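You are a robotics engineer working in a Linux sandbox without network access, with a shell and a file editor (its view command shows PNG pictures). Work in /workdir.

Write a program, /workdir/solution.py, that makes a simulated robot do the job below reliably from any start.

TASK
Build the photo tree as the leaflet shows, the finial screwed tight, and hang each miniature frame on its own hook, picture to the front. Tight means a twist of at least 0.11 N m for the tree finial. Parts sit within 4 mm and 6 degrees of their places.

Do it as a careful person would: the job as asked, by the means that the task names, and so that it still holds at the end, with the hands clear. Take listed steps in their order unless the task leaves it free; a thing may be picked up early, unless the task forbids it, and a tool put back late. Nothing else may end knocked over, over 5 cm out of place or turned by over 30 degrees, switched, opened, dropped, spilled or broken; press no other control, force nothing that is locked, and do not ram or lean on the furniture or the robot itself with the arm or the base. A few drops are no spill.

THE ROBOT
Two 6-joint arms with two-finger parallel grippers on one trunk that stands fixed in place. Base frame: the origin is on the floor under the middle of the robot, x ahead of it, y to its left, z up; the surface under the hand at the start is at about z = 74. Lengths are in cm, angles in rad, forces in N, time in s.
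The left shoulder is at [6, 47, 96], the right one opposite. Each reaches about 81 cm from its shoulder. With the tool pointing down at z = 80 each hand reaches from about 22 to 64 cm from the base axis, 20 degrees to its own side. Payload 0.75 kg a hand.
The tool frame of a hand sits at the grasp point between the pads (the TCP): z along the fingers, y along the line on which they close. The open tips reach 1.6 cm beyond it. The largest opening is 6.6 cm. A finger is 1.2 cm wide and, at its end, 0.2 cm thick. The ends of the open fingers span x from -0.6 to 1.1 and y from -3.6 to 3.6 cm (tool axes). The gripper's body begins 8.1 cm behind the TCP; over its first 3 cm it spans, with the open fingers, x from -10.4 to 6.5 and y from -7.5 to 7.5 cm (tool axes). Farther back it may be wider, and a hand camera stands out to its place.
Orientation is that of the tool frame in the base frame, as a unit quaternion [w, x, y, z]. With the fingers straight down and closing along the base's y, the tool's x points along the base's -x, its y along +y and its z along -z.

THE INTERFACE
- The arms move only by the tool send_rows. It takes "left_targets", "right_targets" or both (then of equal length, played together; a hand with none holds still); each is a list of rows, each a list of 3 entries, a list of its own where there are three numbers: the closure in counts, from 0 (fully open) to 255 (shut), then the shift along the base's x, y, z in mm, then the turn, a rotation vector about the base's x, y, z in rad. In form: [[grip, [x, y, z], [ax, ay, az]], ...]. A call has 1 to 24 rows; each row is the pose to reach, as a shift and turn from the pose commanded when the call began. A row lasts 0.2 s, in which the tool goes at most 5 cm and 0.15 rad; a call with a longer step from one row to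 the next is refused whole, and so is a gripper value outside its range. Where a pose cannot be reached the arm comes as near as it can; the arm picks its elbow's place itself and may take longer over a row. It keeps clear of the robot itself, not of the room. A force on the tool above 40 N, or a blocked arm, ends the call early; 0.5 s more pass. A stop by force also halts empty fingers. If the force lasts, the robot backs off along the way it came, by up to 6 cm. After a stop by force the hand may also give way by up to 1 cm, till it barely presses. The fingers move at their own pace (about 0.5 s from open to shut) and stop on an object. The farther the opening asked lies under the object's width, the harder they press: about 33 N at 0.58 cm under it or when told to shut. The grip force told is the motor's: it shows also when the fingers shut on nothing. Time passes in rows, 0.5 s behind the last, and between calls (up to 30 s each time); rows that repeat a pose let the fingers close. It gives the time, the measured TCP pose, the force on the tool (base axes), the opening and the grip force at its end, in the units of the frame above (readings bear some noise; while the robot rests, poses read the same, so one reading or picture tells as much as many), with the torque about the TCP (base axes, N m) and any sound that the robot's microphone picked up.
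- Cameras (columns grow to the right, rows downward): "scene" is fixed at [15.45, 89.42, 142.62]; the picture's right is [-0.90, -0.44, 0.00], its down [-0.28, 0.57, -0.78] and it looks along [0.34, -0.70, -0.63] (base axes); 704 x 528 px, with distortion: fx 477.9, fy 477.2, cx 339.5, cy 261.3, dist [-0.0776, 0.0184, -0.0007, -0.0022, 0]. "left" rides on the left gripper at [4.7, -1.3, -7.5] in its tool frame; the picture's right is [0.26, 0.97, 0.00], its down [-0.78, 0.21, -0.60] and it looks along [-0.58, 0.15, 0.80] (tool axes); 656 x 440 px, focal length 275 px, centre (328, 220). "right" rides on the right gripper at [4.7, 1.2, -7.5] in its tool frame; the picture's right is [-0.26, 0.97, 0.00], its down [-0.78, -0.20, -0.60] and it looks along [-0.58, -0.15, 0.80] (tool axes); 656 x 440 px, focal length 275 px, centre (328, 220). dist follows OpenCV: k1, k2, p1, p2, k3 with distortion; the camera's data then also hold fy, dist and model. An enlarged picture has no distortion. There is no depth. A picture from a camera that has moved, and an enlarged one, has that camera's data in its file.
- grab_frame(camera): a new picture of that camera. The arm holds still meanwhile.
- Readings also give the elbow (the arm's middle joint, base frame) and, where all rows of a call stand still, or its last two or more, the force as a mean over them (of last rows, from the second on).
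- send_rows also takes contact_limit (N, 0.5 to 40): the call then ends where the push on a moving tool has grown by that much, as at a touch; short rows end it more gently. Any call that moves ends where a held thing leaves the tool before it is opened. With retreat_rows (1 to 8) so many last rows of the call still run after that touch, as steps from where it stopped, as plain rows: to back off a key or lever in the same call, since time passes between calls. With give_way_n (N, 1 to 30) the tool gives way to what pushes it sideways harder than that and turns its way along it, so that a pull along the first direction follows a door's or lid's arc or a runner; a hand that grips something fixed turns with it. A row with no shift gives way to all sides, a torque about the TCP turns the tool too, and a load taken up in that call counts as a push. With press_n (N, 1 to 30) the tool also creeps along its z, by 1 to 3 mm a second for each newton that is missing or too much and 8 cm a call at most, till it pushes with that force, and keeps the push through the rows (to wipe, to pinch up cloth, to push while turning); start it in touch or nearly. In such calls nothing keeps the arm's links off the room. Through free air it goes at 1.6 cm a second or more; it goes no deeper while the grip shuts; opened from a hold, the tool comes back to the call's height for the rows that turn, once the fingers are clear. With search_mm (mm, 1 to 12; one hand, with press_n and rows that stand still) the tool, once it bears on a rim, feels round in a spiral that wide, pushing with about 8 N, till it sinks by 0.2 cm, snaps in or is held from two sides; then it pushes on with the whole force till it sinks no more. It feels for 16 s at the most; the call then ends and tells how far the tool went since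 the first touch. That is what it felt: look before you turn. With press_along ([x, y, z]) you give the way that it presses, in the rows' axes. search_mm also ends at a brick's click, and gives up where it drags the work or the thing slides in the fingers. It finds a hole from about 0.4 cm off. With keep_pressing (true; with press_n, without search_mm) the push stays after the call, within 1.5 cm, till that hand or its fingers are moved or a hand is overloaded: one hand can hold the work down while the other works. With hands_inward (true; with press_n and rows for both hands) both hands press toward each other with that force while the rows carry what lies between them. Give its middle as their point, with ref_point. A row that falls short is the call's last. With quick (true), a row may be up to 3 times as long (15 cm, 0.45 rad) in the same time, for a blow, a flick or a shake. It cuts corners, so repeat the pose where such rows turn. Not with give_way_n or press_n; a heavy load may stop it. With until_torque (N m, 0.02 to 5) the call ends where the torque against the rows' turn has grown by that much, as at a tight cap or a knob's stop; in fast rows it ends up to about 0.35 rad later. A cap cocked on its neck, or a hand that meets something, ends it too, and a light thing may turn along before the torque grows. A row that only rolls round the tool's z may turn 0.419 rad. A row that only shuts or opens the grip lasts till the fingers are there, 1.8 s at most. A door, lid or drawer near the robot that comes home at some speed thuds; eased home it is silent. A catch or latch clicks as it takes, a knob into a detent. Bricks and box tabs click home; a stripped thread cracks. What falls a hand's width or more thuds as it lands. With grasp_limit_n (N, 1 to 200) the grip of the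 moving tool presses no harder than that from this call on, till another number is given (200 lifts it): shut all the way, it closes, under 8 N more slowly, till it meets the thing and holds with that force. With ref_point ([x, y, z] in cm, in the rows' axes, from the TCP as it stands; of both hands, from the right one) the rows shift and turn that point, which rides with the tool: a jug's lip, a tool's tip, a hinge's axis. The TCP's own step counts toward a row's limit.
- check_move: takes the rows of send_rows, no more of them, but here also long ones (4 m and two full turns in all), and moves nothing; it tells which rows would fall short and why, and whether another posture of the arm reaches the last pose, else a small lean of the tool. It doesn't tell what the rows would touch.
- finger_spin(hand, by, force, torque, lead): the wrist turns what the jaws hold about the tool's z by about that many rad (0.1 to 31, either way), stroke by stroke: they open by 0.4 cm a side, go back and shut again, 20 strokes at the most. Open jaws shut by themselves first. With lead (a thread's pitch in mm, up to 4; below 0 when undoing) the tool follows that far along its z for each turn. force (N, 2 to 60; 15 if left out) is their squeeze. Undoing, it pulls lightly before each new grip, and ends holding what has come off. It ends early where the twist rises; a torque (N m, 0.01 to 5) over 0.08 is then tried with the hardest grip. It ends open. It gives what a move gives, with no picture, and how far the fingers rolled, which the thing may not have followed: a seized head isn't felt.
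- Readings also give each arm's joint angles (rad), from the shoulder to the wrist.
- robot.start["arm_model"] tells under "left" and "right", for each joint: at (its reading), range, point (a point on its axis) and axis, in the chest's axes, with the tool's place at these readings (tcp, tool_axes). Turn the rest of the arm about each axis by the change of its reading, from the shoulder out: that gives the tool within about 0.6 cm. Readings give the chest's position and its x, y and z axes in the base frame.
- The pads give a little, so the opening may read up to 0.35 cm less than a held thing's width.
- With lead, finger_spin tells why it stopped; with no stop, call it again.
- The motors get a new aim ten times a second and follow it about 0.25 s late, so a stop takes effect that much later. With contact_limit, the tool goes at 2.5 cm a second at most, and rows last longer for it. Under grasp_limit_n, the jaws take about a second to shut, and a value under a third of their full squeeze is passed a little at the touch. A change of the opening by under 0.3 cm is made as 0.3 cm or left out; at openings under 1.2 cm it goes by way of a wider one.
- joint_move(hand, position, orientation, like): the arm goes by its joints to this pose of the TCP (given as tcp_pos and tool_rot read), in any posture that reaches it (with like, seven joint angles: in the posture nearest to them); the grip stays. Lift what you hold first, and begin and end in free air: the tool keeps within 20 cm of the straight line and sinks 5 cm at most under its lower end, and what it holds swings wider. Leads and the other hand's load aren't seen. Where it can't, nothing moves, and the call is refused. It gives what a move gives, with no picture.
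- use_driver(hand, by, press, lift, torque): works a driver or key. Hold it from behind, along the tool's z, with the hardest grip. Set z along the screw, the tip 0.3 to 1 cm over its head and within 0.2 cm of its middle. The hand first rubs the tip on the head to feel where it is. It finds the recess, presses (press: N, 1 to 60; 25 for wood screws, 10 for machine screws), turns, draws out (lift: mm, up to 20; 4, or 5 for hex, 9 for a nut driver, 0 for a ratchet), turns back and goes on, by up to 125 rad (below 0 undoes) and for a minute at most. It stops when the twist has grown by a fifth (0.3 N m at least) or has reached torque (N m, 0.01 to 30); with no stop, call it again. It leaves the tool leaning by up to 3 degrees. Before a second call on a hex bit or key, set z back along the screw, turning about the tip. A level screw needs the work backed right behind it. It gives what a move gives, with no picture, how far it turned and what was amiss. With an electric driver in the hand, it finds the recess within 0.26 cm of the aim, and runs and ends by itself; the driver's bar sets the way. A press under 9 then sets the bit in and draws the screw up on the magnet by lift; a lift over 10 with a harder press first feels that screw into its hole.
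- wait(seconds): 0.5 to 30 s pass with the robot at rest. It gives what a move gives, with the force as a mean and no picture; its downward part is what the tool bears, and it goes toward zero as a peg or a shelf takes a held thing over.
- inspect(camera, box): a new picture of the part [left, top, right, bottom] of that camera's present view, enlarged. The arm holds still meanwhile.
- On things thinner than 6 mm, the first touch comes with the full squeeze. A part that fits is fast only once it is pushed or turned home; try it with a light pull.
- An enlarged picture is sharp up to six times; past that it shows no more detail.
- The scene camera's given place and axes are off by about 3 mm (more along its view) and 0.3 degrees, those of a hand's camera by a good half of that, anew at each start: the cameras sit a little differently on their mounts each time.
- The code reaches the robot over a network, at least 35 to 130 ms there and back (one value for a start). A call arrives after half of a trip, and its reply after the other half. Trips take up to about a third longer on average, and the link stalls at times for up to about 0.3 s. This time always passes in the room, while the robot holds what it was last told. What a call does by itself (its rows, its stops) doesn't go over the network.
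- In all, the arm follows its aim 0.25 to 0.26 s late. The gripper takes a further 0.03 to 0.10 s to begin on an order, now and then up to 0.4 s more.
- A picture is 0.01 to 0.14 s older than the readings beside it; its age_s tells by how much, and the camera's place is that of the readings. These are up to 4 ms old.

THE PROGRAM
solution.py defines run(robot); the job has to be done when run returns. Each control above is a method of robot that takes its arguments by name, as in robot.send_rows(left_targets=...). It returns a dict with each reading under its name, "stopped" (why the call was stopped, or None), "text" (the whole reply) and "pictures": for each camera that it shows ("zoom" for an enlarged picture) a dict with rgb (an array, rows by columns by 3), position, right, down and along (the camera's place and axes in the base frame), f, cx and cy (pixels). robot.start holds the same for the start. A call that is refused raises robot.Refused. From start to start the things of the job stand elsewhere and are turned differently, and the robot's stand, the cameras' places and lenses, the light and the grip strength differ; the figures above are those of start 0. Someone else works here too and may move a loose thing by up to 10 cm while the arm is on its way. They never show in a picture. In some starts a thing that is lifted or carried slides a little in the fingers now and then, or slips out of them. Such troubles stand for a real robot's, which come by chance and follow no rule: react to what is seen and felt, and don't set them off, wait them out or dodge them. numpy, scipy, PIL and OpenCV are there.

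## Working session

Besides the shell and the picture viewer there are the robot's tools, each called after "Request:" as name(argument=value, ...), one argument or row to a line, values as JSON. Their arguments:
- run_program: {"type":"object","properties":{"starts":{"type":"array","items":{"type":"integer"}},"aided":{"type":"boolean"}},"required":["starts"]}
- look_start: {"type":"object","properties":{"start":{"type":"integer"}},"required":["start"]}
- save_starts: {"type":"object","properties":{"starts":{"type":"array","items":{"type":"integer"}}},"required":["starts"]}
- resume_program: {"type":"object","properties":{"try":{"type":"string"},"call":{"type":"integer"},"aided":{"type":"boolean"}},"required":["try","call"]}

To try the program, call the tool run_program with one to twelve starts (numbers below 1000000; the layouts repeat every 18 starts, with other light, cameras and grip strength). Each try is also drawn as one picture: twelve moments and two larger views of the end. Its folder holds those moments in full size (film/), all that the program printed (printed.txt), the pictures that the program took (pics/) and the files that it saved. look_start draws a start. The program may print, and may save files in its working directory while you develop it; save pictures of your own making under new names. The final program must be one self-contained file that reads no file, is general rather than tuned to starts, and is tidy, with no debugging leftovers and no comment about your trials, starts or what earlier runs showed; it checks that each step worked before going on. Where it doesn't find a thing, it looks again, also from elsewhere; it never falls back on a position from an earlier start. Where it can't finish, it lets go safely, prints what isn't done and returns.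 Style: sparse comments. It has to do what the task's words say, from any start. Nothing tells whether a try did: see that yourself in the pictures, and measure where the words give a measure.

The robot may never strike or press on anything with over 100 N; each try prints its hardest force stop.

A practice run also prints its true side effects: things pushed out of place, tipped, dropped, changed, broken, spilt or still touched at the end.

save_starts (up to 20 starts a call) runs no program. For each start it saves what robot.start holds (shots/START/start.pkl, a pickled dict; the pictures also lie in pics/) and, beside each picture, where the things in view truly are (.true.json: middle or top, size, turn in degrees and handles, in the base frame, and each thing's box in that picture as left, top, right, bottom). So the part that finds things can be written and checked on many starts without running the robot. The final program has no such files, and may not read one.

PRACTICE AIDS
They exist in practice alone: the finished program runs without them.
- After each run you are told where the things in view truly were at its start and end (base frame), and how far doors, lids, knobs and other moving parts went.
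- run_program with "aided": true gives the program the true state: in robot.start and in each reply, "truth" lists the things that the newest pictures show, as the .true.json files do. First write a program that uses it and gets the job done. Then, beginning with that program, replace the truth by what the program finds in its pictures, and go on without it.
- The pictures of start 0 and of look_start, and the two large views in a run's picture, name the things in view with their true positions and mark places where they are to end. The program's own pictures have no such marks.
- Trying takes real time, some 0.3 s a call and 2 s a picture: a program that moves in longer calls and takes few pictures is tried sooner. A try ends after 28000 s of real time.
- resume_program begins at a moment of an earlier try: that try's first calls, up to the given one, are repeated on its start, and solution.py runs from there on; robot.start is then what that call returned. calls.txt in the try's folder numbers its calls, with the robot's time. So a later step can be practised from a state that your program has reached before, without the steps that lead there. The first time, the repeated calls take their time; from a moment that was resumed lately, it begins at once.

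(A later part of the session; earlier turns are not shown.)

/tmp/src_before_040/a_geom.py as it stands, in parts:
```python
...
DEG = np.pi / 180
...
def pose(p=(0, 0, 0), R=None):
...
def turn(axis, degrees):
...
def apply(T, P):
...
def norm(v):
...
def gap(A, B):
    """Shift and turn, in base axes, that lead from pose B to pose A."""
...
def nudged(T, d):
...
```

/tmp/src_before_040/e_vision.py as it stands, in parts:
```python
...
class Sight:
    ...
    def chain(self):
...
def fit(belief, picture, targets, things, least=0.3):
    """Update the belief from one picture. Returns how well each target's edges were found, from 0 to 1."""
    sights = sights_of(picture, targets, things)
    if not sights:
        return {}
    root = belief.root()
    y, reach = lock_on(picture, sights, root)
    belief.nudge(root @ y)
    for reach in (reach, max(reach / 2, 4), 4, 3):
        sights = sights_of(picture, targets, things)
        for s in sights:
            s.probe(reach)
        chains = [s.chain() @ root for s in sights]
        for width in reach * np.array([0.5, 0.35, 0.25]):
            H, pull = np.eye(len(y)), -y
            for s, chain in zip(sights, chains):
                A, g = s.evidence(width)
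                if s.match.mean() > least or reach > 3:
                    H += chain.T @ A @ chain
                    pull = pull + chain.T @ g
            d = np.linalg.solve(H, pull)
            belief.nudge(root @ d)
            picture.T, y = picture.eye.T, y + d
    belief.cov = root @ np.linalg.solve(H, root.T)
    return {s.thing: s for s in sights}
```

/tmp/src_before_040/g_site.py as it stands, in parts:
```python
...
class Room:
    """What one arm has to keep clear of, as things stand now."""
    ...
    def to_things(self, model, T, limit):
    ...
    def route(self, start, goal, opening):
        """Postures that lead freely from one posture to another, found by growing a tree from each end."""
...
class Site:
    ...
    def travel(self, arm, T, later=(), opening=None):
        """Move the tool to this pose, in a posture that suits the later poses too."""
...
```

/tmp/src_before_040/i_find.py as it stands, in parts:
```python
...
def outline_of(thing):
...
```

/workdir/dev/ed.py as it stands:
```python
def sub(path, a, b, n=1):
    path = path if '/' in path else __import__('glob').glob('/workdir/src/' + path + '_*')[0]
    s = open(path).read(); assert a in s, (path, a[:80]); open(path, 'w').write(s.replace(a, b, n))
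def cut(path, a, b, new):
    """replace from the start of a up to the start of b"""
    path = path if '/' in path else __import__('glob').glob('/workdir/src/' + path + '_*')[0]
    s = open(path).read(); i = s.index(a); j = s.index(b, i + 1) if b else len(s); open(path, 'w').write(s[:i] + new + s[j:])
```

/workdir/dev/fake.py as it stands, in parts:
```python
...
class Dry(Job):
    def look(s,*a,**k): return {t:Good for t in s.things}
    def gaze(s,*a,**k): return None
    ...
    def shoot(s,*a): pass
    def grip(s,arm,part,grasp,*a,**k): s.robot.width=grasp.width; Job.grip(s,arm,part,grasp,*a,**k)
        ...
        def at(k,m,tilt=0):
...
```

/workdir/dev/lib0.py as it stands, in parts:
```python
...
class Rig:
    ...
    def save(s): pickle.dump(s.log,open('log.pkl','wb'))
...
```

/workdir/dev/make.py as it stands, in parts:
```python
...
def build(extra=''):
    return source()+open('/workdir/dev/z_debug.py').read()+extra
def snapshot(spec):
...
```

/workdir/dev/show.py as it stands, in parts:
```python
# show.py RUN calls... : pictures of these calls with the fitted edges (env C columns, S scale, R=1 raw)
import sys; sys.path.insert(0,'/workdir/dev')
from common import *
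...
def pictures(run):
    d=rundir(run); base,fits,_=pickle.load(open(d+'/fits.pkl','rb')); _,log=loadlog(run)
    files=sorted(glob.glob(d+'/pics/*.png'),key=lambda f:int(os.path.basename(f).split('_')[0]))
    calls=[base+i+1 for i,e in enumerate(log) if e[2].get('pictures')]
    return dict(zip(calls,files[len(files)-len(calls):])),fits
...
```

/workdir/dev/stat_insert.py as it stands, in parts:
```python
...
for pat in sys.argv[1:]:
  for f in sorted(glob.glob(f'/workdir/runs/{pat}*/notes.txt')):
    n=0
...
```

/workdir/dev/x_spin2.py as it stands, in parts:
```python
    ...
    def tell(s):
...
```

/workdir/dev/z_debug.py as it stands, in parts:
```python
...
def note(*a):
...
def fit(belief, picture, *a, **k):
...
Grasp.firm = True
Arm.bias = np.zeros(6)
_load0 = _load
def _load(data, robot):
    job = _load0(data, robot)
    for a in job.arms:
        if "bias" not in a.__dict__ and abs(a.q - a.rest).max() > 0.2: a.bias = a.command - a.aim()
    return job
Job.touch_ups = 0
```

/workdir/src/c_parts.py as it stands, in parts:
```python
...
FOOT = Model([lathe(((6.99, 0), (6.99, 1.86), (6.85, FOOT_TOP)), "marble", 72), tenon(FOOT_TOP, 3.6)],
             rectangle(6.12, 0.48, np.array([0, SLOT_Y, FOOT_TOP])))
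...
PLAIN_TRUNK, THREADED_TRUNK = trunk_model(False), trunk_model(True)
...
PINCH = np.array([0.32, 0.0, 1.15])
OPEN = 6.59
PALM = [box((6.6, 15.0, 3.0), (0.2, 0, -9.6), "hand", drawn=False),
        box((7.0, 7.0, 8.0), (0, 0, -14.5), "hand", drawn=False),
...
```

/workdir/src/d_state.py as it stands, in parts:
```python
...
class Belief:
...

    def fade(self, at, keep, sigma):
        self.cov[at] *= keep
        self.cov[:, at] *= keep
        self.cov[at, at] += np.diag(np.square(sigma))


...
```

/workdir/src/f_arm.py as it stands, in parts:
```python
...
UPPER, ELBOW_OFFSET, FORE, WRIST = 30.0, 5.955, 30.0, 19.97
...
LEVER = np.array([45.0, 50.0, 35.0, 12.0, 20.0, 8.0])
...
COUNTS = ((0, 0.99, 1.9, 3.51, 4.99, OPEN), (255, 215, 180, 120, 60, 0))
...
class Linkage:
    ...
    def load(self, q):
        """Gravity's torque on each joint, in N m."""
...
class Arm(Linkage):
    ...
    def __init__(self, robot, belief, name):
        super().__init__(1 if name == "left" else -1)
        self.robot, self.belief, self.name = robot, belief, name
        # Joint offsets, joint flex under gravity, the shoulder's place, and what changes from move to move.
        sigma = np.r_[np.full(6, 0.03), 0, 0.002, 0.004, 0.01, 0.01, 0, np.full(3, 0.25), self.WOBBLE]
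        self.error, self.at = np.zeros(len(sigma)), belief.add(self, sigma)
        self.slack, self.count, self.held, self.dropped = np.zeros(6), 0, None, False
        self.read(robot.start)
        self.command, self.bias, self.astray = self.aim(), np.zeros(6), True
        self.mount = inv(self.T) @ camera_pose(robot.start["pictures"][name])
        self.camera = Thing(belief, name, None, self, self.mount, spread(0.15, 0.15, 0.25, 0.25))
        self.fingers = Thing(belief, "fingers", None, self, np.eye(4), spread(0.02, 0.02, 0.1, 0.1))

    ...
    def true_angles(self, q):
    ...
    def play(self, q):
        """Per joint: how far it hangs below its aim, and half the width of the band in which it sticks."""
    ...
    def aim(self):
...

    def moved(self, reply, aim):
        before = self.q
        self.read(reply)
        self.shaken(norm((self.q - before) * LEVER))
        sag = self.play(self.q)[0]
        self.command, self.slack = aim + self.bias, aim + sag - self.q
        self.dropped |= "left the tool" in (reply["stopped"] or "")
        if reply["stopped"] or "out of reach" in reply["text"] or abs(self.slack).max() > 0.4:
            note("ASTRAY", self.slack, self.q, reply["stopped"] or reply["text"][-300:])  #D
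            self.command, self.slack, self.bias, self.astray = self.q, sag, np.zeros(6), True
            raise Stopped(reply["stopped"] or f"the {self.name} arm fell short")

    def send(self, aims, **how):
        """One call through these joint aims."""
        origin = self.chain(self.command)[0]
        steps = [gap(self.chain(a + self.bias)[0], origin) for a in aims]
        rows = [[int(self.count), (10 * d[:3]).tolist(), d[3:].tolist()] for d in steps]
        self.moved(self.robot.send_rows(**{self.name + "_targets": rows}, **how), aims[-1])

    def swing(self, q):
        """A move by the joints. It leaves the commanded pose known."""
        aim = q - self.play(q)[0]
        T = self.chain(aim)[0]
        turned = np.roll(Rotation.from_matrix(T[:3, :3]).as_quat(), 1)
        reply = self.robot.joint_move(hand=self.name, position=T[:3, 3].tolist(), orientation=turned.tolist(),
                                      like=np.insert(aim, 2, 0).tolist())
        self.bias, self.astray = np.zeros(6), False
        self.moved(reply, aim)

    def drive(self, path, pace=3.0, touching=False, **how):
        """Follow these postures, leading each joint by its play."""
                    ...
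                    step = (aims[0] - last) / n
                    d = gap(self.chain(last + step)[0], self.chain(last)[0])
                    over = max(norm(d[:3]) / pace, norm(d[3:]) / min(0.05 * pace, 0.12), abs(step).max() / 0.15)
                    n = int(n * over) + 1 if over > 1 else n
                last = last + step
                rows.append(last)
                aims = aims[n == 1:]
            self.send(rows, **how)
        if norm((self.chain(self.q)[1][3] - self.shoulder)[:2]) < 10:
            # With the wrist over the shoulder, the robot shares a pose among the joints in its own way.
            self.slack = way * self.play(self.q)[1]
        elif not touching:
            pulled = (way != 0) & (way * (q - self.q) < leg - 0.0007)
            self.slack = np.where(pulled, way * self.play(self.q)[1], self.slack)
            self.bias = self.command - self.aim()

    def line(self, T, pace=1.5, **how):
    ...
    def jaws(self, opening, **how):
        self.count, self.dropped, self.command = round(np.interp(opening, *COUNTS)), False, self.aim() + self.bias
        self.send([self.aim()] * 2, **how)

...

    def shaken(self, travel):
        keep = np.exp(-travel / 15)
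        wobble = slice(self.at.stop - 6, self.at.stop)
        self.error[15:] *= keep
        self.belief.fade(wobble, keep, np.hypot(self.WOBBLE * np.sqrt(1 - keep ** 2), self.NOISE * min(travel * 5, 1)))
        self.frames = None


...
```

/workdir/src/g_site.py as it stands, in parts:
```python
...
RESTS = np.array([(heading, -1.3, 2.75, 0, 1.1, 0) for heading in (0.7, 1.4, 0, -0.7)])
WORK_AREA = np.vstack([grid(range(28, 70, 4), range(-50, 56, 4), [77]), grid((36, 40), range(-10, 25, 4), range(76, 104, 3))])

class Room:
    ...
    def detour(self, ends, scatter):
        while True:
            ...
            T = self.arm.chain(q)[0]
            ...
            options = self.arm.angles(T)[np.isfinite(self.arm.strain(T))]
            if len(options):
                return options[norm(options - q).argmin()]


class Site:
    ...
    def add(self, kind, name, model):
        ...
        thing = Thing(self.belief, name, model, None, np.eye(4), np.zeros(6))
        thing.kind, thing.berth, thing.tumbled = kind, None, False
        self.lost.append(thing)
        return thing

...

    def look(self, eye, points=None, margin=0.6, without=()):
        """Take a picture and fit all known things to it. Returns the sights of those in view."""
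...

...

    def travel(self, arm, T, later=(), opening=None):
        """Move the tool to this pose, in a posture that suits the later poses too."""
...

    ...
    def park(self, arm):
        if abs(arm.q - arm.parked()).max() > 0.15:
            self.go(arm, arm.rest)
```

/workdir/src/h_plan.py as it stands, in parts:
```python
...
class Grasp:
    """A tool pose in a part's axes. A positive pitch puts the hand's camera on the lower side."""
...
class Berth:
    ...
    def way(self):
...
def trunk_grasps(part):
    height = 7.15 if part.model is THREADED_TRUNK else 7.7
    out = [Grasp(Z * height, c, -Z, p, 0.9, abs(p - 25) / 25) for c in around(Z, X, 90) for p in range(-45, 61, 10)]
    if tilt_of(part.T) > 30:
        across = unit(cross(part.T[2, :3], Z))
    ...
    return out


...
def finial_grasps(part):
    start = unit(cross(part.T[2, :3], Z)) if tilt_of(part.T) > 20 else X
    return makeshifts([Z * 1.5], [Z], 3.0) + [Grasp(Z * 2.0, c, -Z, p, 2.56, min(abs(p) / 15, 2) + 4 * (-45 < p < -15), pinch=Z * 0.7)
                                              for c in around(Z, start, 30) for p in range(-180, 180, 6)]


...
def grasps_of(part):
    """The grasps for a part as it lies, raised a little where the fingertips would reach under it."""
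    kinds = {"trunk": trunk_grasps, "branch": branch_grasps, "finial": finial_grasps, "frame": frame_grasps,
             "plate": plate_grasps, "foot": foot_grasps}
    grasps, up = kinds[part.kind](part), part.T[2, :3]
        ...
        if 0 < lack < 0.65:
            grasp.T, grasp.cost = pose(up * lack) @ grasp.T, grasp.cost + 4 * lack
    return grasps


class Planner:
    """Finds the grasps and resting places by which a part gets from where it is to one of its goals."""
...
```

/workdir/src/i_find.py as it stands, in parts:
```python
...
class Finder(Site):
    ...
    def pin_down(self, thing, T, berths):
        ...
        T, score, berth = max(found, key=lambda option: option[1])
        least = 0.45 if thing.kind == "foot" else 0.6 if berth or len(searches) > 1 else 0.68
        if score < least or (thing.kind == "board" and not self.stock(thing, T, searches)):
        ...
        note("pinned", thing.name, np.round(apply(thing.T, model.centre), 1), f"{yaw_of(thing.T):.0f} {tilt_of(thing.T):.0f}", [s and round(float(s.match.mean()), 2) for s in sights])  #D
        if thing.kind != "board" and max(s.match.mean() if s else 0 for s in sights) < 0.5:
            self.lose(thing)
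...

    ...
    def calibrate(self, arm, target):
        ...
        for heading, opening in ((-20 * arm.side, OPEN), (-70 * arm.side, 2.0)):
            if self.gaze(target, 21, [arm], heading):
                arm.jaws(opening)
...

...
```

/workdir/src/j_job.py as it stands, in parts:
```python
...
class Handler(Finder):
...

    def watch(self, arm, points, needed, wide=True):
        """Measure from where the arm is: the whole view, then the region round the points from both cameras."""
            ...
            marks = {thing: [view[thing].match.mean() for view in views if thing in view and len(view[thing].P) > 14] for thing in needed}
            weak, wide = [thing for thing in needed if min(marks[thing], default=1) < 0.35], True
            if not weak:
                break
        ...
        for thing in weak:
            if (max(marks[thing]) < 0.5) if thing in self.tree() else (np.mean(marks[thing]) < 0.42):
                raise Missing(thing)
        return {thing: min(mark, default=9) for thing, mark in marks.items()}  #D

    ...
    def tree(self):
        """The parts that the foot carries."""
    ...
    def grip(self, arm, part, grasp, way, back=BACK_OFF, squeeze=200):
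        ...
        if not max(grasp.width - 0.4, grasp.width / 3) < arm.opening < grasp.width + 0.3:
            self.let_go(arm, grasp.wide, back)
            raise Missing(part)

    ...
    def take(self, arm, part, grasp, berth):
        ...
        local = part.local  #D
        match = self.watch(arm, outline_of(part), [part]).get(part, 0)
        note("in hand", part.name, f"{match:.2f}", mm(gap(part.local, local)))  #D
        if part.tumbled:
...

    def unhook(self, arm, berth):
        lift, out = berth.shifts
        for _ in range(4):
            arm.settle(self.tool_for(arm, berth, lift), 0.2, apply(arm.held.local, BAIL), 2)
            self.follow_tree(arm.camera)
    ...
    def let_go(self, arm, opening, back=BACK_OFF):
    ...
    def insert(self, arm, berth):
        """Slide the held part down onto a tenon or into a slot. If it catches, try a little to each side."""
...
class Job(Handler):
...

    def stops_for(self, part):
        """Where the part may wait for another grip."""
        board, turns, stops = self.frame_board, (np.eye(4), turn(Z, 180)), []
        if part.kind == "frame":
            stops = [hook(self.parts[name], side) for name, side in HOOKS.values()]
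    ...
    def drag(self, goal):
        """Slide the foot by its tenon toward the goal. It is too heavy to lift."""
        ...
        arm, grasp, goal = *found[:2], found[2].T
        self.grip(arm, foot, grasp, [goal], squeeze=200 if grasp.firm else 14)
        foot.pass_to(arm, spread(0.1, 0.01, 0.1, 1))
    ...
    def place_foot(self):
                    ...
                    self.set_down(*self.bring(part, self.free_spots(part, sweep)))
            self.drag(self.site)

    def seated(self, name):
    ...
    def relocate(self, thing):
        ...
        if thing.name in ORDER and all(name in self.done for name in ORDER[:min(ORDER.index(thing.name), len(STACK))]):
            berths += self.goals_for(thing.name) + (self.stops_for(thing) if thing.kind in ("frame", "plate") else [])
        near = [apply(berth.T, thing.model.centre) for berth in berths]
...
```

View /tmp/m.png

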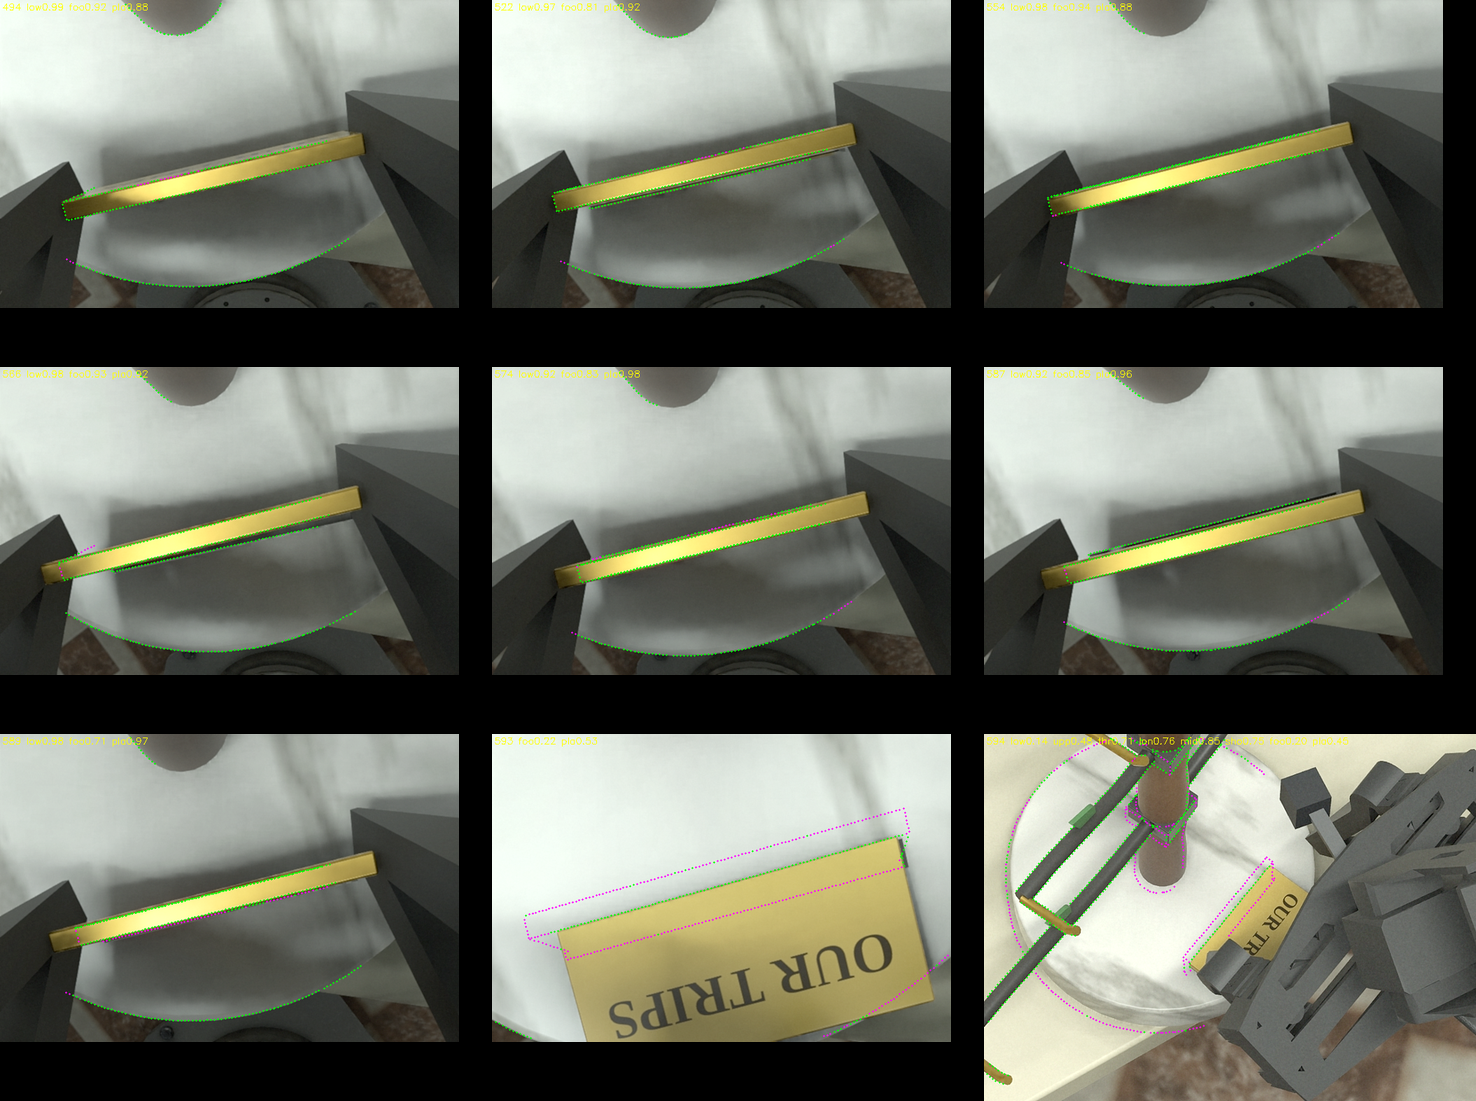

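```bash
cd /workdir; cat > /tmp/t.py <<'EOF'
import sys,re; sys.path.insert(0,'/workdir/dev')
from common import *
import collections
out=collections.defaultdict(list)
for run in sorted(glob.glob('/workdir/runs/042*')+glob.glob('/workdir/runs/035*')):
    base,fits,snaps=pickle.load(open(run+'/fits.pkl','rb')); part=None
    for l in open(run+'/notes.txt'):
        m=re.match(r'\[(\d+)\] (confirm|left|in hand|measure) ?([a-z ]*?) ?(\d\.\d\d)',l)
        if not m: continue
        c=int(m[1]); part=m[3] or part; marks=[]
        k=c
        while k in fits and c-k<3:
            marks+=[float(x.mean()) for n,u,x in fits[k][2] if n==part and len(x)>14]; k-=1
        kind='trunk' if 'trunk' in part else 'branch' if part in('long','middle','short') else part if part in('plate','finial','foot') else 'frame'
        if marks: out[m[2],kind].append((round(max(marks),2),run[-10:].replace('_start','.').lstrip('s/'),c))
for k,v in sorted(out.items()):
    v.sort(); print(k,len(v),'median',v[len(v)//2][0],[f'{a} {b}:{c}' for a,b,c in v[:4]])
EOF
python3 /tmp/t.py; C=2 S=1 python3 dev/show.py 042_start39 7 8
```

```text
('confirm', 'branch') 147 median 0.86 ['0.61 35.10:216', '0.73 35.17:114', '0.75 035.2:320', '0.76 035.2:349']
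('confirm', 'finial') 130 median 0.85 ['0.69 42.38:446', '0.71 42.41:394', '0.72 035.2:1083', '0.73 42.41:397']
('confirm', 'foot') 54 median 0.88 ['0.8 035.2:72', '0.8 42.38:55', '0.81 035.2:76', '0.83 035.3:48']
('confirm', 'frame') 282 median 0.82 ['0.51 035.2:953', '0.53 035.2:956', '0.58 42.42:1155', '0.63 035.1:710']
('confirm', 'plate') 44 median 0.83 ['0.45 35.10:357', '0.55 42.48:400', '0.66 35.10:354', '0.68 42.48:404']
('confirm', 'trunk') 118 median 0.83 ['0.72 42.45:165', '0.73 42.45:160', '0.73 42.45:249', '0.74 42.36:239']
('in hand', 'branch') 70 median 0.85 ['0.64 35.17:283', '0.73 035.2:326', '0.74 42.37:323', '0.75 42.45:122']
('in hand', 'finial') 27 median 0.85 ['0.54 035.6:765', '0.72 42.41:402', '0.75 35.17:413', '0.77 42.37:410']
('in hand', 'frame') 128 median 0.83 ['0.68 035.6:1118', '0.71 42.45:669', '0.71 42.48:897', '0.72 35.17:695']
('in hand', 'plate') 18 median 0.88 ['0.83 035.6:379', '0.84 035.2:392', '0.84 42.41:353', '0.85 035.1:372']
('in hand', 'trunk') 56 median 0.86 ['0.75 35.17:85', '0.77 42.45:171', '0.79 42.36:246', '0.81 35.13:86']
('left', 'branch') 70 median 0.86 ['0.61 42.48:343', '0.7 035.1:273', '0.71 42.38:393', '0.73 42.37:347']
('left', 'finial') 26 median 0.87 ['0.71 42.36:442', '0.77 42.45:411', '0.8 42.37:429', '0.8 42.38:478']
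('left', 'frame') 140 median 0.79 ['0.44 035.2:944', '0.45 035.1:732', '0.48 35.13:926', '0.5 035.2:728']
('left', 'plate') 18 median 0.85 ['0.53 42.48:594', '0.8 035.2:412', '0.81 35.13:505', '0.81 35.17:397']
('left', 'trunk') 55 median 0.82 ['0.73 42.45:197', '0.76 42.45:281', '0.77 35.17:263', '0.77 42.47:273']
('measure', 'branch') 186 median 0.85 ['0.61 35.13:405', '0.68 35.17:294', '0.71 35.17:291', '0.72 035.6:315']
('measure', 'finial') 67 median 0.83 ['0.57 035.6:769', '0.66 42.36:521', '0.67 42.36:518', '0.69 42.36:529']
('measure', 'frame') 602 median 0.84 ['0.59 42.42:1161', '0.62 42.48:1025', '0.65 42.42:1195', '0.68 035.1:911']
('measure', 'plate') 182 median 0.87 ['0.61 42.40:420', '0.76 035.1:383', '0.76 035.1:398', '0.77 035.1:386']
('measure', 'trunk') 173 median 0.86 ['0.37 42.48:119', '0.49 35.17:175', '0.53 35.10:200', '0.6 42.38:130']
```

View /tmp/m.png

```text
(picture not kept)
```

```bash
cd /workdir; cat src/e_wide.py; sed -n 1,30p src/b_models.py
```

```text
# ---------------------------------------------------------------- searching a picture for a part

class Search:
    """Scores poses of a model by the edges and colours of one picture, leaving out what known things cover."""

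    def __init__(self, picture, things, area):
        self.picture, self.area = picture, area
        self.eye = picture.T[:3, 3]
        self.scale = picture.f / np.median(norm(area[picture.shows(area)] - self.eye))
        tall = [(t.model, t.T, 0) for t in things if t.kind not in ("board", "foot")]
        self.free = self.uncovered(picture.blockers + tall + [(PLATFORM, np.eye(4), 0)])
        rgb = cv2.GaussianBlur(picture.rgb.astype(np.float32), (0, 0), 0.8)
        r, g, b = np.moveaxis(rgb / self.table_colour(rgb, things), -1, 0)
        bright = (r + g + b) / 3 + 0.1
        self.tint = np.stack([np.log(bright), (r - g) / bright, ((r + g) / 2 - b) / bright], -1)

    def table_colour(self, rgb, things):
        """Exposure differs from picture to picture, but the hue of the table stays, once a wide view has shown it."""
        picture, eye = self.picture, self.picture.eye
        rays = picture.rays(RANDOM.uniform(0, picture.size, (4000, 2)))
        floor = self.eye + rays * ((TABLE - self.eye[2]) / np.minimum(rays[:, 2:], -1e-3))
        floor = floor[(abs(floor[:, :2] - (55, 3)) < (25, 55)).all(1)]
        floor = floor[picture.shows(floor, things)]
        if len(floor) < 40:
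            return rgb.mean((0, 1))
        bare = pick(rgb.transpose(2, 0, 1), picture.project(floor)[0]).T + 1
        if eye.white is None:
            eye.white = unit(np.median(bare[bare.sum(1) >= np.median(bare.sum(1))], 0))
        alike = bare[norm(unit(bare) - eye.white) < 0.03]
        return eye.white * (np.percentile(norm(alike), 75) if len(alike) > 40 else 1.4 * np.percentile(norm(bare), 75))

    def uncovered(self, shapes):
        free = np.ones(self.picture.size[::-1], np.uint8)
        for model, T, _ in shapes:
            for solid in model.solids:
                u, z = self.picture.project(apply(T, solid.points if len(solid.points) > 8 else solid.surface(5)))
                if (z > 0.5).sum() > 2:
                    cv2.fillConvexPoly(free, cv2.convexHull(np.clip(u[z > 0.5], -9999, 9999).astype(np.int32)), 0)
        free[[0, -1]] = free[:, [0, -1]] = 0
        return cv2.erode(free, np.ones((3, 3)), iterations=int(0.15 * self.scale) + 1)

    @remembered
    def chance(self, stuff):
        """Per pixel, the chance that it shows this stuff rather than table, board or anything else."""
        odds = {name: np.exp(-0.5 * (((self.tint - STUFFS[name][:3]) / STUFFS[name][3:]) ** 2).sum(-1)) / np.prod(STUFFS[name][3:])
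                for name in {stuff, "table", "wood"}}
        return (odds[stuff] / (sum(odds.values()) + 8)).astype(np.float32)

    @remembered
    def layers(self, model, grow):
        plain = np.array([self.chance(list(STUFFS)[k]) for k in np.unique(model.stuff)])
        return plain, np.array([cv2.GaussianBlur(cv2.dilate(layer, np.ones((2 * grow + 1,) * 2)), (0, 0), 0.5 + grow / 2) for layer in plain])

    def score(self, model, T, slop, every=1):
        """From 0 to 1 for each pose; `slop` is how far off, in cm, an edge may be."""
        R, p = T[:, :3, :3].astype(np.float32), T[:, None, :3, 3].astype(np.float32)
        view = ((self.eye - p - (R @ model.centre)[:, None]) @ R)[:, 0] @ VIEWS.T
        P, along, out, stuff = (column[:, ::every][view.argmax(1)] for column in model.contours)
        u, ahead, beside = (self.picture.project(Q @ R.transpose(0, 2, 1) + p)[0] for Q in (P, P + along, P + out))
        edge = self.picture.edge_score(u, (ahead - u)[..., ::-1] * (1, -1), max(round(slop * self.scale / 2.5), 1))
        plain, grown = self.layers(model, int(slop * self.scale * 0.6 + 0.5))
        layer = np.searchsorted(np.unique(model.stuff), stuff)
        inside = pick(grown, u - 0.15 * (beside - u), layer)
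        outside = pick(plain, u + (0.2 + 1.2 * slop) * (beside - u), layer) * out.any(-1)
        seen = pick(self.free, u)
        unseen = np.maximum(0.8 - seen.mean(1), 0)
        return ((seen * (edge + inside * (1 - outside)) / 2).mean(1) + 0.3 * unseen) / (seen.mean(1) + unseen)

    def guesses(self, model, rests, yaws, count):
        """These resting poses, turned and moved so that a point of the outline meets the border of a patch of its stuff."""
        main = np.bincount(model.contours[3].ravel()).argmax()
        blob = (self.chance(list(STUFFS)[main]) > 0.5).astype(np.uint8)
        rays = self.picture.rays(np.argwhere((blob > cv2.erode(blob, None)) & (self.free > 0))[:, ::-1])
        spots = self.eye + rays * ((TABLE + 1.5 - self.eye[2]) / np.minimum(rays[:, 2:], -1e-3))
        rays = rays[cKDTree(self.area[:, :2]).query(spots[:, :2])[0] < 4]
        if not len(rays):
            return np.array(rests)
        rays, T = RANDOM.choice(rays, count), RANDOM.choice(rests, count)
        R = Rotation.from_rotvec(np.outer(RANDOM.uniform(*yaws, count) * DEG, Z)).as_matrix() @ T[:, :3, :3]
        view, k = cKDTree(VIEWS).query(-unit((rays[:, None] @ R)[:, 0]))[1], RANDOM.integers(64, size=count)
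        point = (R @ model.contours[0][view, k, :, None])[..., 0]
        T[:, :3, :3], T[:, :3, 3] = R, self.eye - point + rays * ((TABLE + T[:, 2, 3] + point[:, 2] - self.eye[2]) / rays[:, 2])[:, None]
        return T[model.contours[3][view, k] == main]


def climb(searches, model, T, slop, loose):
    """Improve the most promising of these poses. Returns those at distinct places with their scores, best first."""
    def rate(poses, slop, every=1):
        return np.concatenate([np.mean([search.score(model, some, slop, every) for search in searches], 0)
                               for some in np.array_split(poses, len(poses) // 2000 + 1)])

    T = T[np.argsort(-rate(T, slop, 4))[:1200]]
    T = T[np.argsort(-rate(T, slop))[:100]]
    lever = np.array([norm(cross(model.points - model.centre, axis)).max() for axis in np.eye(3)])
    up, lowest = T[:, 2, :3], T[:, 2, 3] + (T[:, 2, :3] @ model.points[::5].T).min(1)
    for slop, keep in ((slop, 50), (slop * 0.6, 25), (slop * 0.35, 20), (slop * 0.2, 20)):
        for _ in range(7):
            d = RANDOM.normal(size=(len(T), 12, 6)) * np.linspace(0, slop, 12)[:, None] / np.r_[1, 1, 1, lever]
            d *= 1 if loose else np.array([1, 1, 0, 0, 0, 1])
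            step = np.tile(np.eye(4), (len(T), 12, 1, 1))
            step[..., :3, :3] = Rotation.from_rotvec(d[..., 3:].reshape(-1, 3)).as_matrix().reshape(len(T), 12, 3, 3)
            step[..., :3, 3] = d[..., :3] + model.centre - step[..., :3, :3] @ model.centre
            tries = T[:, None] @ step
            floats = tries[..., 2, 3] + (tries[..., 2, :3] @ model.points[::5].T).min(-1) - lowest[:, None]
            score = rate(tries.reshape(-1, 4, 4), slop).reshape(len(T), 12)
            score -= 0.01 * floats ** 2 + 0.15 * norm(tries[..., 2, :3] - up[:, None]) ** 2
            T, score = tries[np.arange(len(T)), score.argmax(1)], score.max(1)
        T, score, up, lowest = (column[np.argsort(-score)[:keep]] for column in (T, score, up, lowest))
    centres = T[:, :3] @ np.r_[model.centre, 1]
    return [(T[i], score[i]) for i in range(len(T)) if (norm(centres[:i] - centres[i]) > 2).all()]


# ---------------------------------------------------------------- shapes

# Mean and spread of each stuff's brightness, redness and yellowness, taking the table as neutral.
STUFFS = {"mark": (-1.0, 0, 0, 0.6, 0.3, 0.3), "table": (-0.1, 0, 0, 0.3, 0.03, 0.04), "wood": (-0.42, 0.15, 0.25, 0.3, 0.04, 0.065),
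          "marble": (0.1, -0.02, -0.11, 0.3, 0.03, 0.04), "bark": (-1.0, 0.28, 0.35, 0.22, 0.06, 0.08),
          "iron": (-1.05, -0.01, -0.02, 0.28, 0.07, 0.1), "brass": (-0.55, 0.23, 0.58, 0.3, 0.08, 0.16),
          "steel": (-0.4, -0.03, -0.12, 0.3, 0.04, 0.06), "hand": (-1.3, 0, -0.05, 0.4, 0.07, 0.1),
          "red": (-0.72, 0.75, 0.47, 0.3, 0.18, 0.12), "blue": (-0.69, -0.18, -0.67, 0.3, 0.1, 0.2),
          "green": (-0.73, -0.41, 0.19, 0.3, 0.15, 0.08), "yellow": (-0.48, 0.21, 0.71, 0.3, 0.05, 0.15),
          "white": (-0.05, -0.01, -0.08, 0.3, 0.03, 0.045), "purple": (-0.56, 0.25, -0.35, 0.3, 0.06, 0.15)}
VIEWS = np.array([(np.sqrt(1 - z * z) * np.cos(2.4 * i), np.sqrt(1 - z * z) * np.sin(2.4 * i), z)
                  for i, z in enumerate(np.linspace(-0.995, 0.995, 240))])


class Solid:
    """A convex piece. Edges of faces whose normal is in `seams` are joints, not outlines."""

    def __init__(self, points, stuff, seams=(), creases=True, drawn=True):
        hull = ConvexHull(points)
        self.points, self.stuff = hull.points[hull.vertices], stuff
        self.triangles = hull.points[hull.simplices]
        self.planes = hull.equations[np.unique(hull.equations.round(4), axis=0, return_index=True)[1]]
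        self.edges = []
        normals = hull.equations[:, :3]
        for i, k in itertools.product(range(len(normals) if drawn else 0), range(3)):
            j = hull.neighbors[i, k]
            bend = normals[i] @ normals[j]
            if j > i and bend < 0.9999 and all(max(normals[i] @ s, normals[j] @ s) < 0.999 for s in seams):
                a, b = hull.points[np.delete(hull.simplices[i], k)]
                self.edges.append(np.r_[a, b, normals[i], normals[j], creases and bend < 0.85])
```

```bash
cd /workdir; grep -h "pinned .* board" runs/0[34]*/notes.txt | grep -o "\[[0-9., ]*\]$" | sort | head -5 | tr '\n' ' '; cat > /tmp/p.py <<'EOF'
import sys; sys.path.insert(0,'/workdir/dev')
from ed import *
# arms: back to the learned bias; singular postures are passed by joint moves
sub('f','''        if norm((self.chain(self.q)[1][3] - self.shoulder)[:2]) < 10:
            # With the wrist over the shoulder, the robot shares a pose among the joints in its own way.
            self.slack = way * self.play(self.q)[1]
        elif not touching:
''','''        if not touching:
''')
sub('f','''            self.bias = self.command - self.aim()
''','')
sub('f','''        self.command, self.bias, self.astray = self.aim(), np.zeros(6), True
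''','''        self.command, self.astray = self.aim(), True
''')
sub('f','''    def moved(self, reply, aim):
''','''    def moved(self, reply, aim, command):
''')
sub('f','''        self.command, self.slack = aim + self.bias, aim + sag - self.q
''','''        self.command, self.slack = command, aim + sag - self.q
''')
sub('f','''self.command, self.slack, self.bias, self.astray = self.q, sag, np.zeros(6), True''','''self.command, self.slack, self.astray = self.q, sag, True''')
sub('f','''        origin = self.chain(self.command)[0]
        steps = [gap(self.chain(a + self.bias)[0], origin) for a in aims]
''','''        bias, origin = self.command - self.aim(), self.chain(self.command)[0]
        steps = [gap(self.chain(a + bias)[0], origin) for a in aims]
''')
sub('f',''', **how), aims[-1])''',''', **how), aims[-1], aims[-1] + bias)''')
sub('f','''        self.bias, self.astray = np.zeros(6), False
        self.moved(reply, aim)
''','''        self.astray = False
        self.moved(reply, aim, aim)
''')
sub('f','''        self.count, self.dropped, self.command = round(np.interp(opening, *COUNTS)), False, self.aim() + self.bias
''','''        self.count, self.dropped = round(np.interp(opening, *COUNTS)), False
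''')
sub('g','''WORK_AREA =''','''UNFOLD = np.array([0, 0.45, -0.3, 0, 0, 0])
WORK_AREA =''')
sub('g','''            if len(options):
''','''            if len(options) and norm((apply(T, -WRIST * Z) - self.arm.shoulder)[:2]) > 11:
''')
cut('g','''    def look(self''','''    def travel(self''','''    def look(self, eye, points=None, margin=0.6):
        """Take a picture and fit all known things to it. Returns the sights of those in view."""
        picture = self.shoot(eye, points, margin)
        if not picture:
            return {}
        before = self.belief.save()
        seen = fit(self.belief, picture, self.things, self.things)
        if eye.parent and agreement(seen) < 0.6:
            # The arm may not be where it is thought to be.
            first = self.belief.save()
            self.belief.restore(before)
            eye.parent.distrust()
            again = fit(self.belief, picture, self.things, self.things)
            note("DISTRUST", eye.name, round(agreement(seen), 2), round(agreement(again), 2))  #D
            if again and agreement(again) > max(agreement(seen) + 0.12, 0.62):
                return again
            self.belief.restore(first)
        return seen

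    def go(self, arm, goal, opening=None):
        """Move the arm by a free way to these joint readings. Where two joints line up, it goes by a joint move."""
        if abs(arm.q - arm.rest).max() < 0.15:
            arm.swing(arm.rest + UNFOLD)
        elif arm.astray:
            arm.swing(arm.q)
        path = Room(self, arm).route(arm.true_angles(arm.q), arm.true_angles(goal), max(opening or 0, arm.opening))
        if opening:
            arm.count = round(np.interp(opening, *COUNTS))
        last, leg = arm.q, []
        for angles in path[:-1]:
            q = 2 * angles - arm.true_angles(angles)
            if leg and angles[4] * arm.true_angles(last)[4] < 0:
                arm.drive(leg)
                arm.swing(q)
                leg = []
            else:
                leg += [q, q]
            last = q
        slow = min(2.0 / (norm((goal - last) * LEVER) + 1e-6), 0.5)
        arm.drive(leg + [goal + (last - goal) * slow * k for k in (1, 0.3, 0)])

''')
sub('g','''            self.go(arm, arm.rest)
''','''            self.go(arm, arm.rest + UNFOLD)
            arm.swing(arm.rest)
''')
sub('f','''    def shaken(self''','''    def distrust(self):
        offsets = slice(self.at.start, self.at.start + 6)
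        self.belief.fade(offsets, 1, np.array([0.012, 0.015, 0.015, 0.03, 0.025, 0.025]))

    def shaken(self''')
sub('d','''    def fade(self''','''    def save(self):
        return self.cov.copy(), [dict(vars(node)) for node in self.nodes]

    def restore(self, saved):
        self.cov = saved[0].copy()
        for node, fields in zip(self.nodes, saved[1]):
            vars(node).update(fields)

    def fade(self''')
sub('/workdir/src/e_vision.py','''    return {s.thing: s for s in sights}
''','''    return {s.thing: s for s in sights}


def agreement(seen):
    """How well the edges of all these sights were found; 1 where there are too few to tell."""
    matches = np.concatenate([s.match for s in seen.values()] + [[]])
    return matches.mean() if len(matches) > 60 else 1
''')
# calibration
sub('i','''            if self.gaze(target, 21, [arm], heading):''','''            if self.gaze(target, 25, [arm], heading) or self.gaze(target, 32, [arm], heading):''')
sub('i','''        least = 0.45 if thing.kind == "foot" else 0.6 if berth or len(searches) > 1 else 0.68''','''        least = 0.47 if not loose else 0.6 if berth or len(searches) > 1 else 0.68''')
sub('i','''        if thing.kind != "board" and max(s.match.mean() if s else 0 for s in sights) < 0.5:''','''        if max(s.match.mean() if s else 0 for s in sights) < (0.35 if thing.kind == "board" else 0.5):''')
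# grasps
sub('h','''    height = 7.15 if part.model is THREADED_TRUNK else 7.7
    out = [Grasp(Z * height, c, -Z, p, 0.9, abs(p - 25) / 25) for c in around(Z, X, 90) for p in range(-45, 61, 10)]
''','''    low = 6.56 if part.model is THREADED_TRUNK else 7.05
    out = [Grasp(Z * (low + np.cos((abs(p) - 45) * DEG) * 0.71), c, -Z, p, 0.9, abs(p - 25) / 25)
           for c in around(Z, X, 90) for p in range(-45, 61, 10)]
''')
sub('h',''' + 4 * (-45 < p < -15), pinch''',''', pinch''')
sub('h','''    """The grasps for a part as it lies, raised a little where the fingertips would reach under it."""''','''    """The grasps for a part as it lies, raised a little where the fingertips would reach under it.

    Those cost more that have failed, or from which the hand's camera sees the part edge on."""''')
sub('h','''            grasp.T, grasp.cost = pose(up * lack) @ grasp.T, grasp.cost + 4 * lack
''','''            grasp.T, grasp.cost = pose(up * lack) @ grasp.T, grasp.cost + 4 * lack
        eye = apply(grasp.T, HAND_EYE)
        aside = {"finial": norm(eye[:2]), "frame": abs(eye[1]), "plate": abs(eye[1])}.get(part.kind, np.inf)
        grasp.cost += 6 * (aside < 3) + 3 * sum(abs(T - grasp.T).max() < 0.3 for T in part.failed)
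''')
sub('c','''OPEN = 6.59
''','''OPEN, HAND_EYE = 6.59, np.array([4.7, 0, -7.5])
''')
sub('g','''thing.kind, thing.berth, thing.tumbled = kind, None, False''','''thing.kind, thing.berth, thing.tumbled, thing.failed = kind, None, False, []''')
sub('j','''            self.let_go(arm, grasp.wide, back)
''','''            part.failed.append(grasp.T)
            self.let_go(arm, grasp.wide, back)
''')
# watch
sub('j','''def watch(self, arm, points, needed, wide=True):''','''def watch(self, arm, points, needed, wide=True, sure=0.0):''')
sub('j','''            weak, wide = [thing for thing in needed if min(marks[thing], default=1) < 0.35], True
''','''            weak, wide = [thing for thing, mark in marks.items() if mark and (min(mark) < 0.35 or max(mark) < sure)], True
''')
sub('j','''            if (max(marks[thing]) < 0.5) if thing in self.tree() else (np.mean(marks[thing]) < 0.42):
''','''            if max(marks[thing]) < max(sure, 0.5) or (np.mean(marks[thing]) < 0.42 and thing not in self.tree()):
''')
sub('j','''        match = self.watch(arm, outline_of(part), [part]).get(part, 0)
        note("left"''','''        match = self.watch(arm, outline_of(part), [part], sure=0.62).get(part, 0)
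        note("left"''')
# relocation
sub('j','''    def stops_for(self, part):
        """Where the part may wait for another grip."""
        board, turns, stops = self.frame_board, (np.eye(4), turn(Z, 180)), []
''','''    def stops_for(self, part, yaws=(0, 180)):
        """Where the part may wait for another grip."""
        board, turns, stops = self.frame_board, [turn(Z, yaw) for yaw in yaws], []
''')
sub('j','''(self.stops_for(thing) if thing.kind in ("frame", "plate") else [])''','''[b for b in self.stops_for(thing, [0]) if b.kind != "table"]''')
# foot
sub('j','''        self.grip(arm, foot, grasp, [goal], squeeze''','''        if not grasp.firm:
            goal = nudged(foot.T, d * (0.35, 0.35, 0, 0, 0, 0))
        self.grip(arm, foot, grasp, [goal], squeeze''')
cut('j','''        for _ in range(4):
            d = gap(self.site''','''            sweep =''','''        for _ in range(7):
            goal, d = self.site, gap(self.site, self.foot.T)
            if norm(d[:2]) < 0.8 and abs(d[5]) < 4 * DEG:
                return
            if norm(d[:2]) < 9 * abs(d[5]):
                # The grip can turn the foot only while it slides, so it goes out and back.
                room, half = Room(self, self.left, [self.foot]), goal @ turn(Z, -d[5] / DEG / 2)
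                goal = max((pose(way * 6 * abs(d[5])) @ half for way in around(Z, X, 45) if way[0] > -0.1),
                           key=lambda T: room.to_things(FOOT, T, 1))
                d = gap(goal, self.foot.T)
''')
sub('j','''            self.drag(self.site)
''','''            self.drag(goal)
''')
cut('/workdir/dev/z_debug.py','Arm.bias = ','Job.touch_ups','''_load0 = _load
def _load(data, robot):
    job = _load0(data, robot)
    for t in job.things + job.lost: t.__dict__.setdefault("failed", [])
    return job
''')
EOF
python3 /tmp/p.py; grep -n "without=" src/*.py; cat dev/fake.py | head -60
```

```text
[0.58] [0.59] [0.61] [0.61] [0.62] src/g_site.py:11:    def __init__(self, site, arm, without=()):
# an ideal robot without pictures, for trying plans offline
import sys,time; sys.path.insert(0,'/workdir/dev')
from make import *
exec(build()); TRUTH={s:truth(s) for s in range(18)}; _VERBOSE=len(sys.argv)==2; snap=lambda *a:0
class Fake:
    class Refused(Exception): pass
    def __init__(s,st):
        s.start=pickle.load(open(f'/workdir/shots/{st}/start.pkl','rb')); s.start['_layout']=st%18; s.r=dict(s.start); s.rows=0; s.calls=0
    def send_rows(s,left_targets=None,right_targets=None,**k):
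        h='left' if left_targets else 'right'; rows=left_targets or right_targets; a=getattr(s.job,h); assert len(rows)<=24
        last=np.zeros(6); s.calls+=1; s.rows+=len(rows)
        for r in rows:
            d=np.r_[np.array(r[1])/10,r[2]]; assert norm((d-last)[:3])<5 and norm(rotvec(rot(d[3:])@rot(last[3:]).T))<0.15; last=d
        aim=s.aims[-1]; sag,band=a.play(a.q); q=a.q
        for _ in range(3): sag,band=a.play(q); q=np.clip(a.q,aim+sag-0.85*band,aim+sag+0.85*band)
        T=a.chain(q)[0]; s.r=dict(s.r); s.r[h+'_joint angles']=np.insert(q,2,0); s.r[h+'_tcp_pos']=T[:3,3]; s.r[h+'_tool_rot']=np.roll(Rotation.from_matrix(T[:3,:3]).as_quat(),1)
        s.r[h+'_grip_width']=max(np.interp(rows[-1][0],COUNTS[1][::-1],COUNTS[0][::-1]),s.width if rows[-1][0]==255 else 0); s.r['stopped']=None; s.r['text']=''; s.r[h+'_ft_torque']=[0,0,0.3]
        return s.r
    def joint_move(s,hand,like,**k): s.aims=[np.delete(like,2)]; return s.send_rows(**{hand+'_targets':[[getattr(s.job,hand).count,[0,0,0],[0,0,0]]]})
    def finger_spin(s,**k): s.r["text"]=""; return s.r
_send=Arm.send
def send(a,aims,**k): a.robot.aims=aims; _send(a,aims,**k)
Arm.send=send
class Good:
    match=np.ones(30); P=match
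class Dry(Job):
    def look(s,*a,**k): return {t:Good for t in s.things}
    def gaze(s,*a,**k): return None
    def pin_down(s,t,T,b): s.place(t,None,T,np.zeros(6)); return True
    def read_face(s,*a): pass
    def shoot(s,*a): pass
    def grip(s,arm,part,grasp,*a,**k): s.robot.width=grasp.width; Job.grip(s,arm,part,grasp,*a,**k)
    def survey(s):
        t=TRUTH[s.robot.start['_layout']]; z=np.zeros(6)
        def at(k,m,tilt=0):
            R=turn(Z,t[k]['yaw'])@turn(X,tilt); return pose(np.array(t[k]['centre'])-R[:3,:3]@m.centre,R)
        k=at('threaded trunk piece',THREADED_TRUNK)@inv(shift(*TRUNK_SPOTS['threaded trunk'],BOARD_TOP)); k[2,3]=TABLE; s.place(s.branch_board,None,k,z)
        k=at('red miniature frame',FRAMES['red'])@inv(shift(*HOLDERS[1],BOARD_TOP)); k[2,3]=TABLE; s.place(s.frame_board,None,k,z)
        for n,a in TRUNK_SPOTS.items(): s.place(s.parts[n],s.branch_board,shift(*a,BOARD_TOP),z)
        for n,a in zip(("purple","red","green","blue","yellow","white","plate"),[*HOLDERS,PLATE_SPOT]): s.place(s.parts[n],s.frame_board,shift(*a,BOARD_TOP),z)
        for n,k in (('foot','tree foot'),('finial','tree finial'),*[(n,n+' branch') for n in KNOTS]):
            tilt=t[k]['tilt']; s.place(s.parts[n],None,at(k,s.parts[n].model,-113 if tilt==113 else tilt),z)
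        s.table.local[:2,3]=s.foot.T[:2,3]-(25,0)
def dry(st):
    _NOTES.clear(); r=Fake(st); r.job=Dry(r); t=time.time()
    try: r.job.build()
    except Trouble as e: print('TROUBLE',st,repr(e))
    print(st,np.round(r.job.foot.T[:2,3],1),[l.split('plan ')[1][:32]+l[-5:] for l in _NOTES if ' plan ' in l and ('goal' not in l or float(l.split()[-1])>4) and 'plan red' not in l][::2],'calls',r.calls,'rows',r.rows,'cpu',round(time.time()-t))
    return r.job
if __name__=='__main__':
    for st in sys.argv[1:]: dry(int(st))
```

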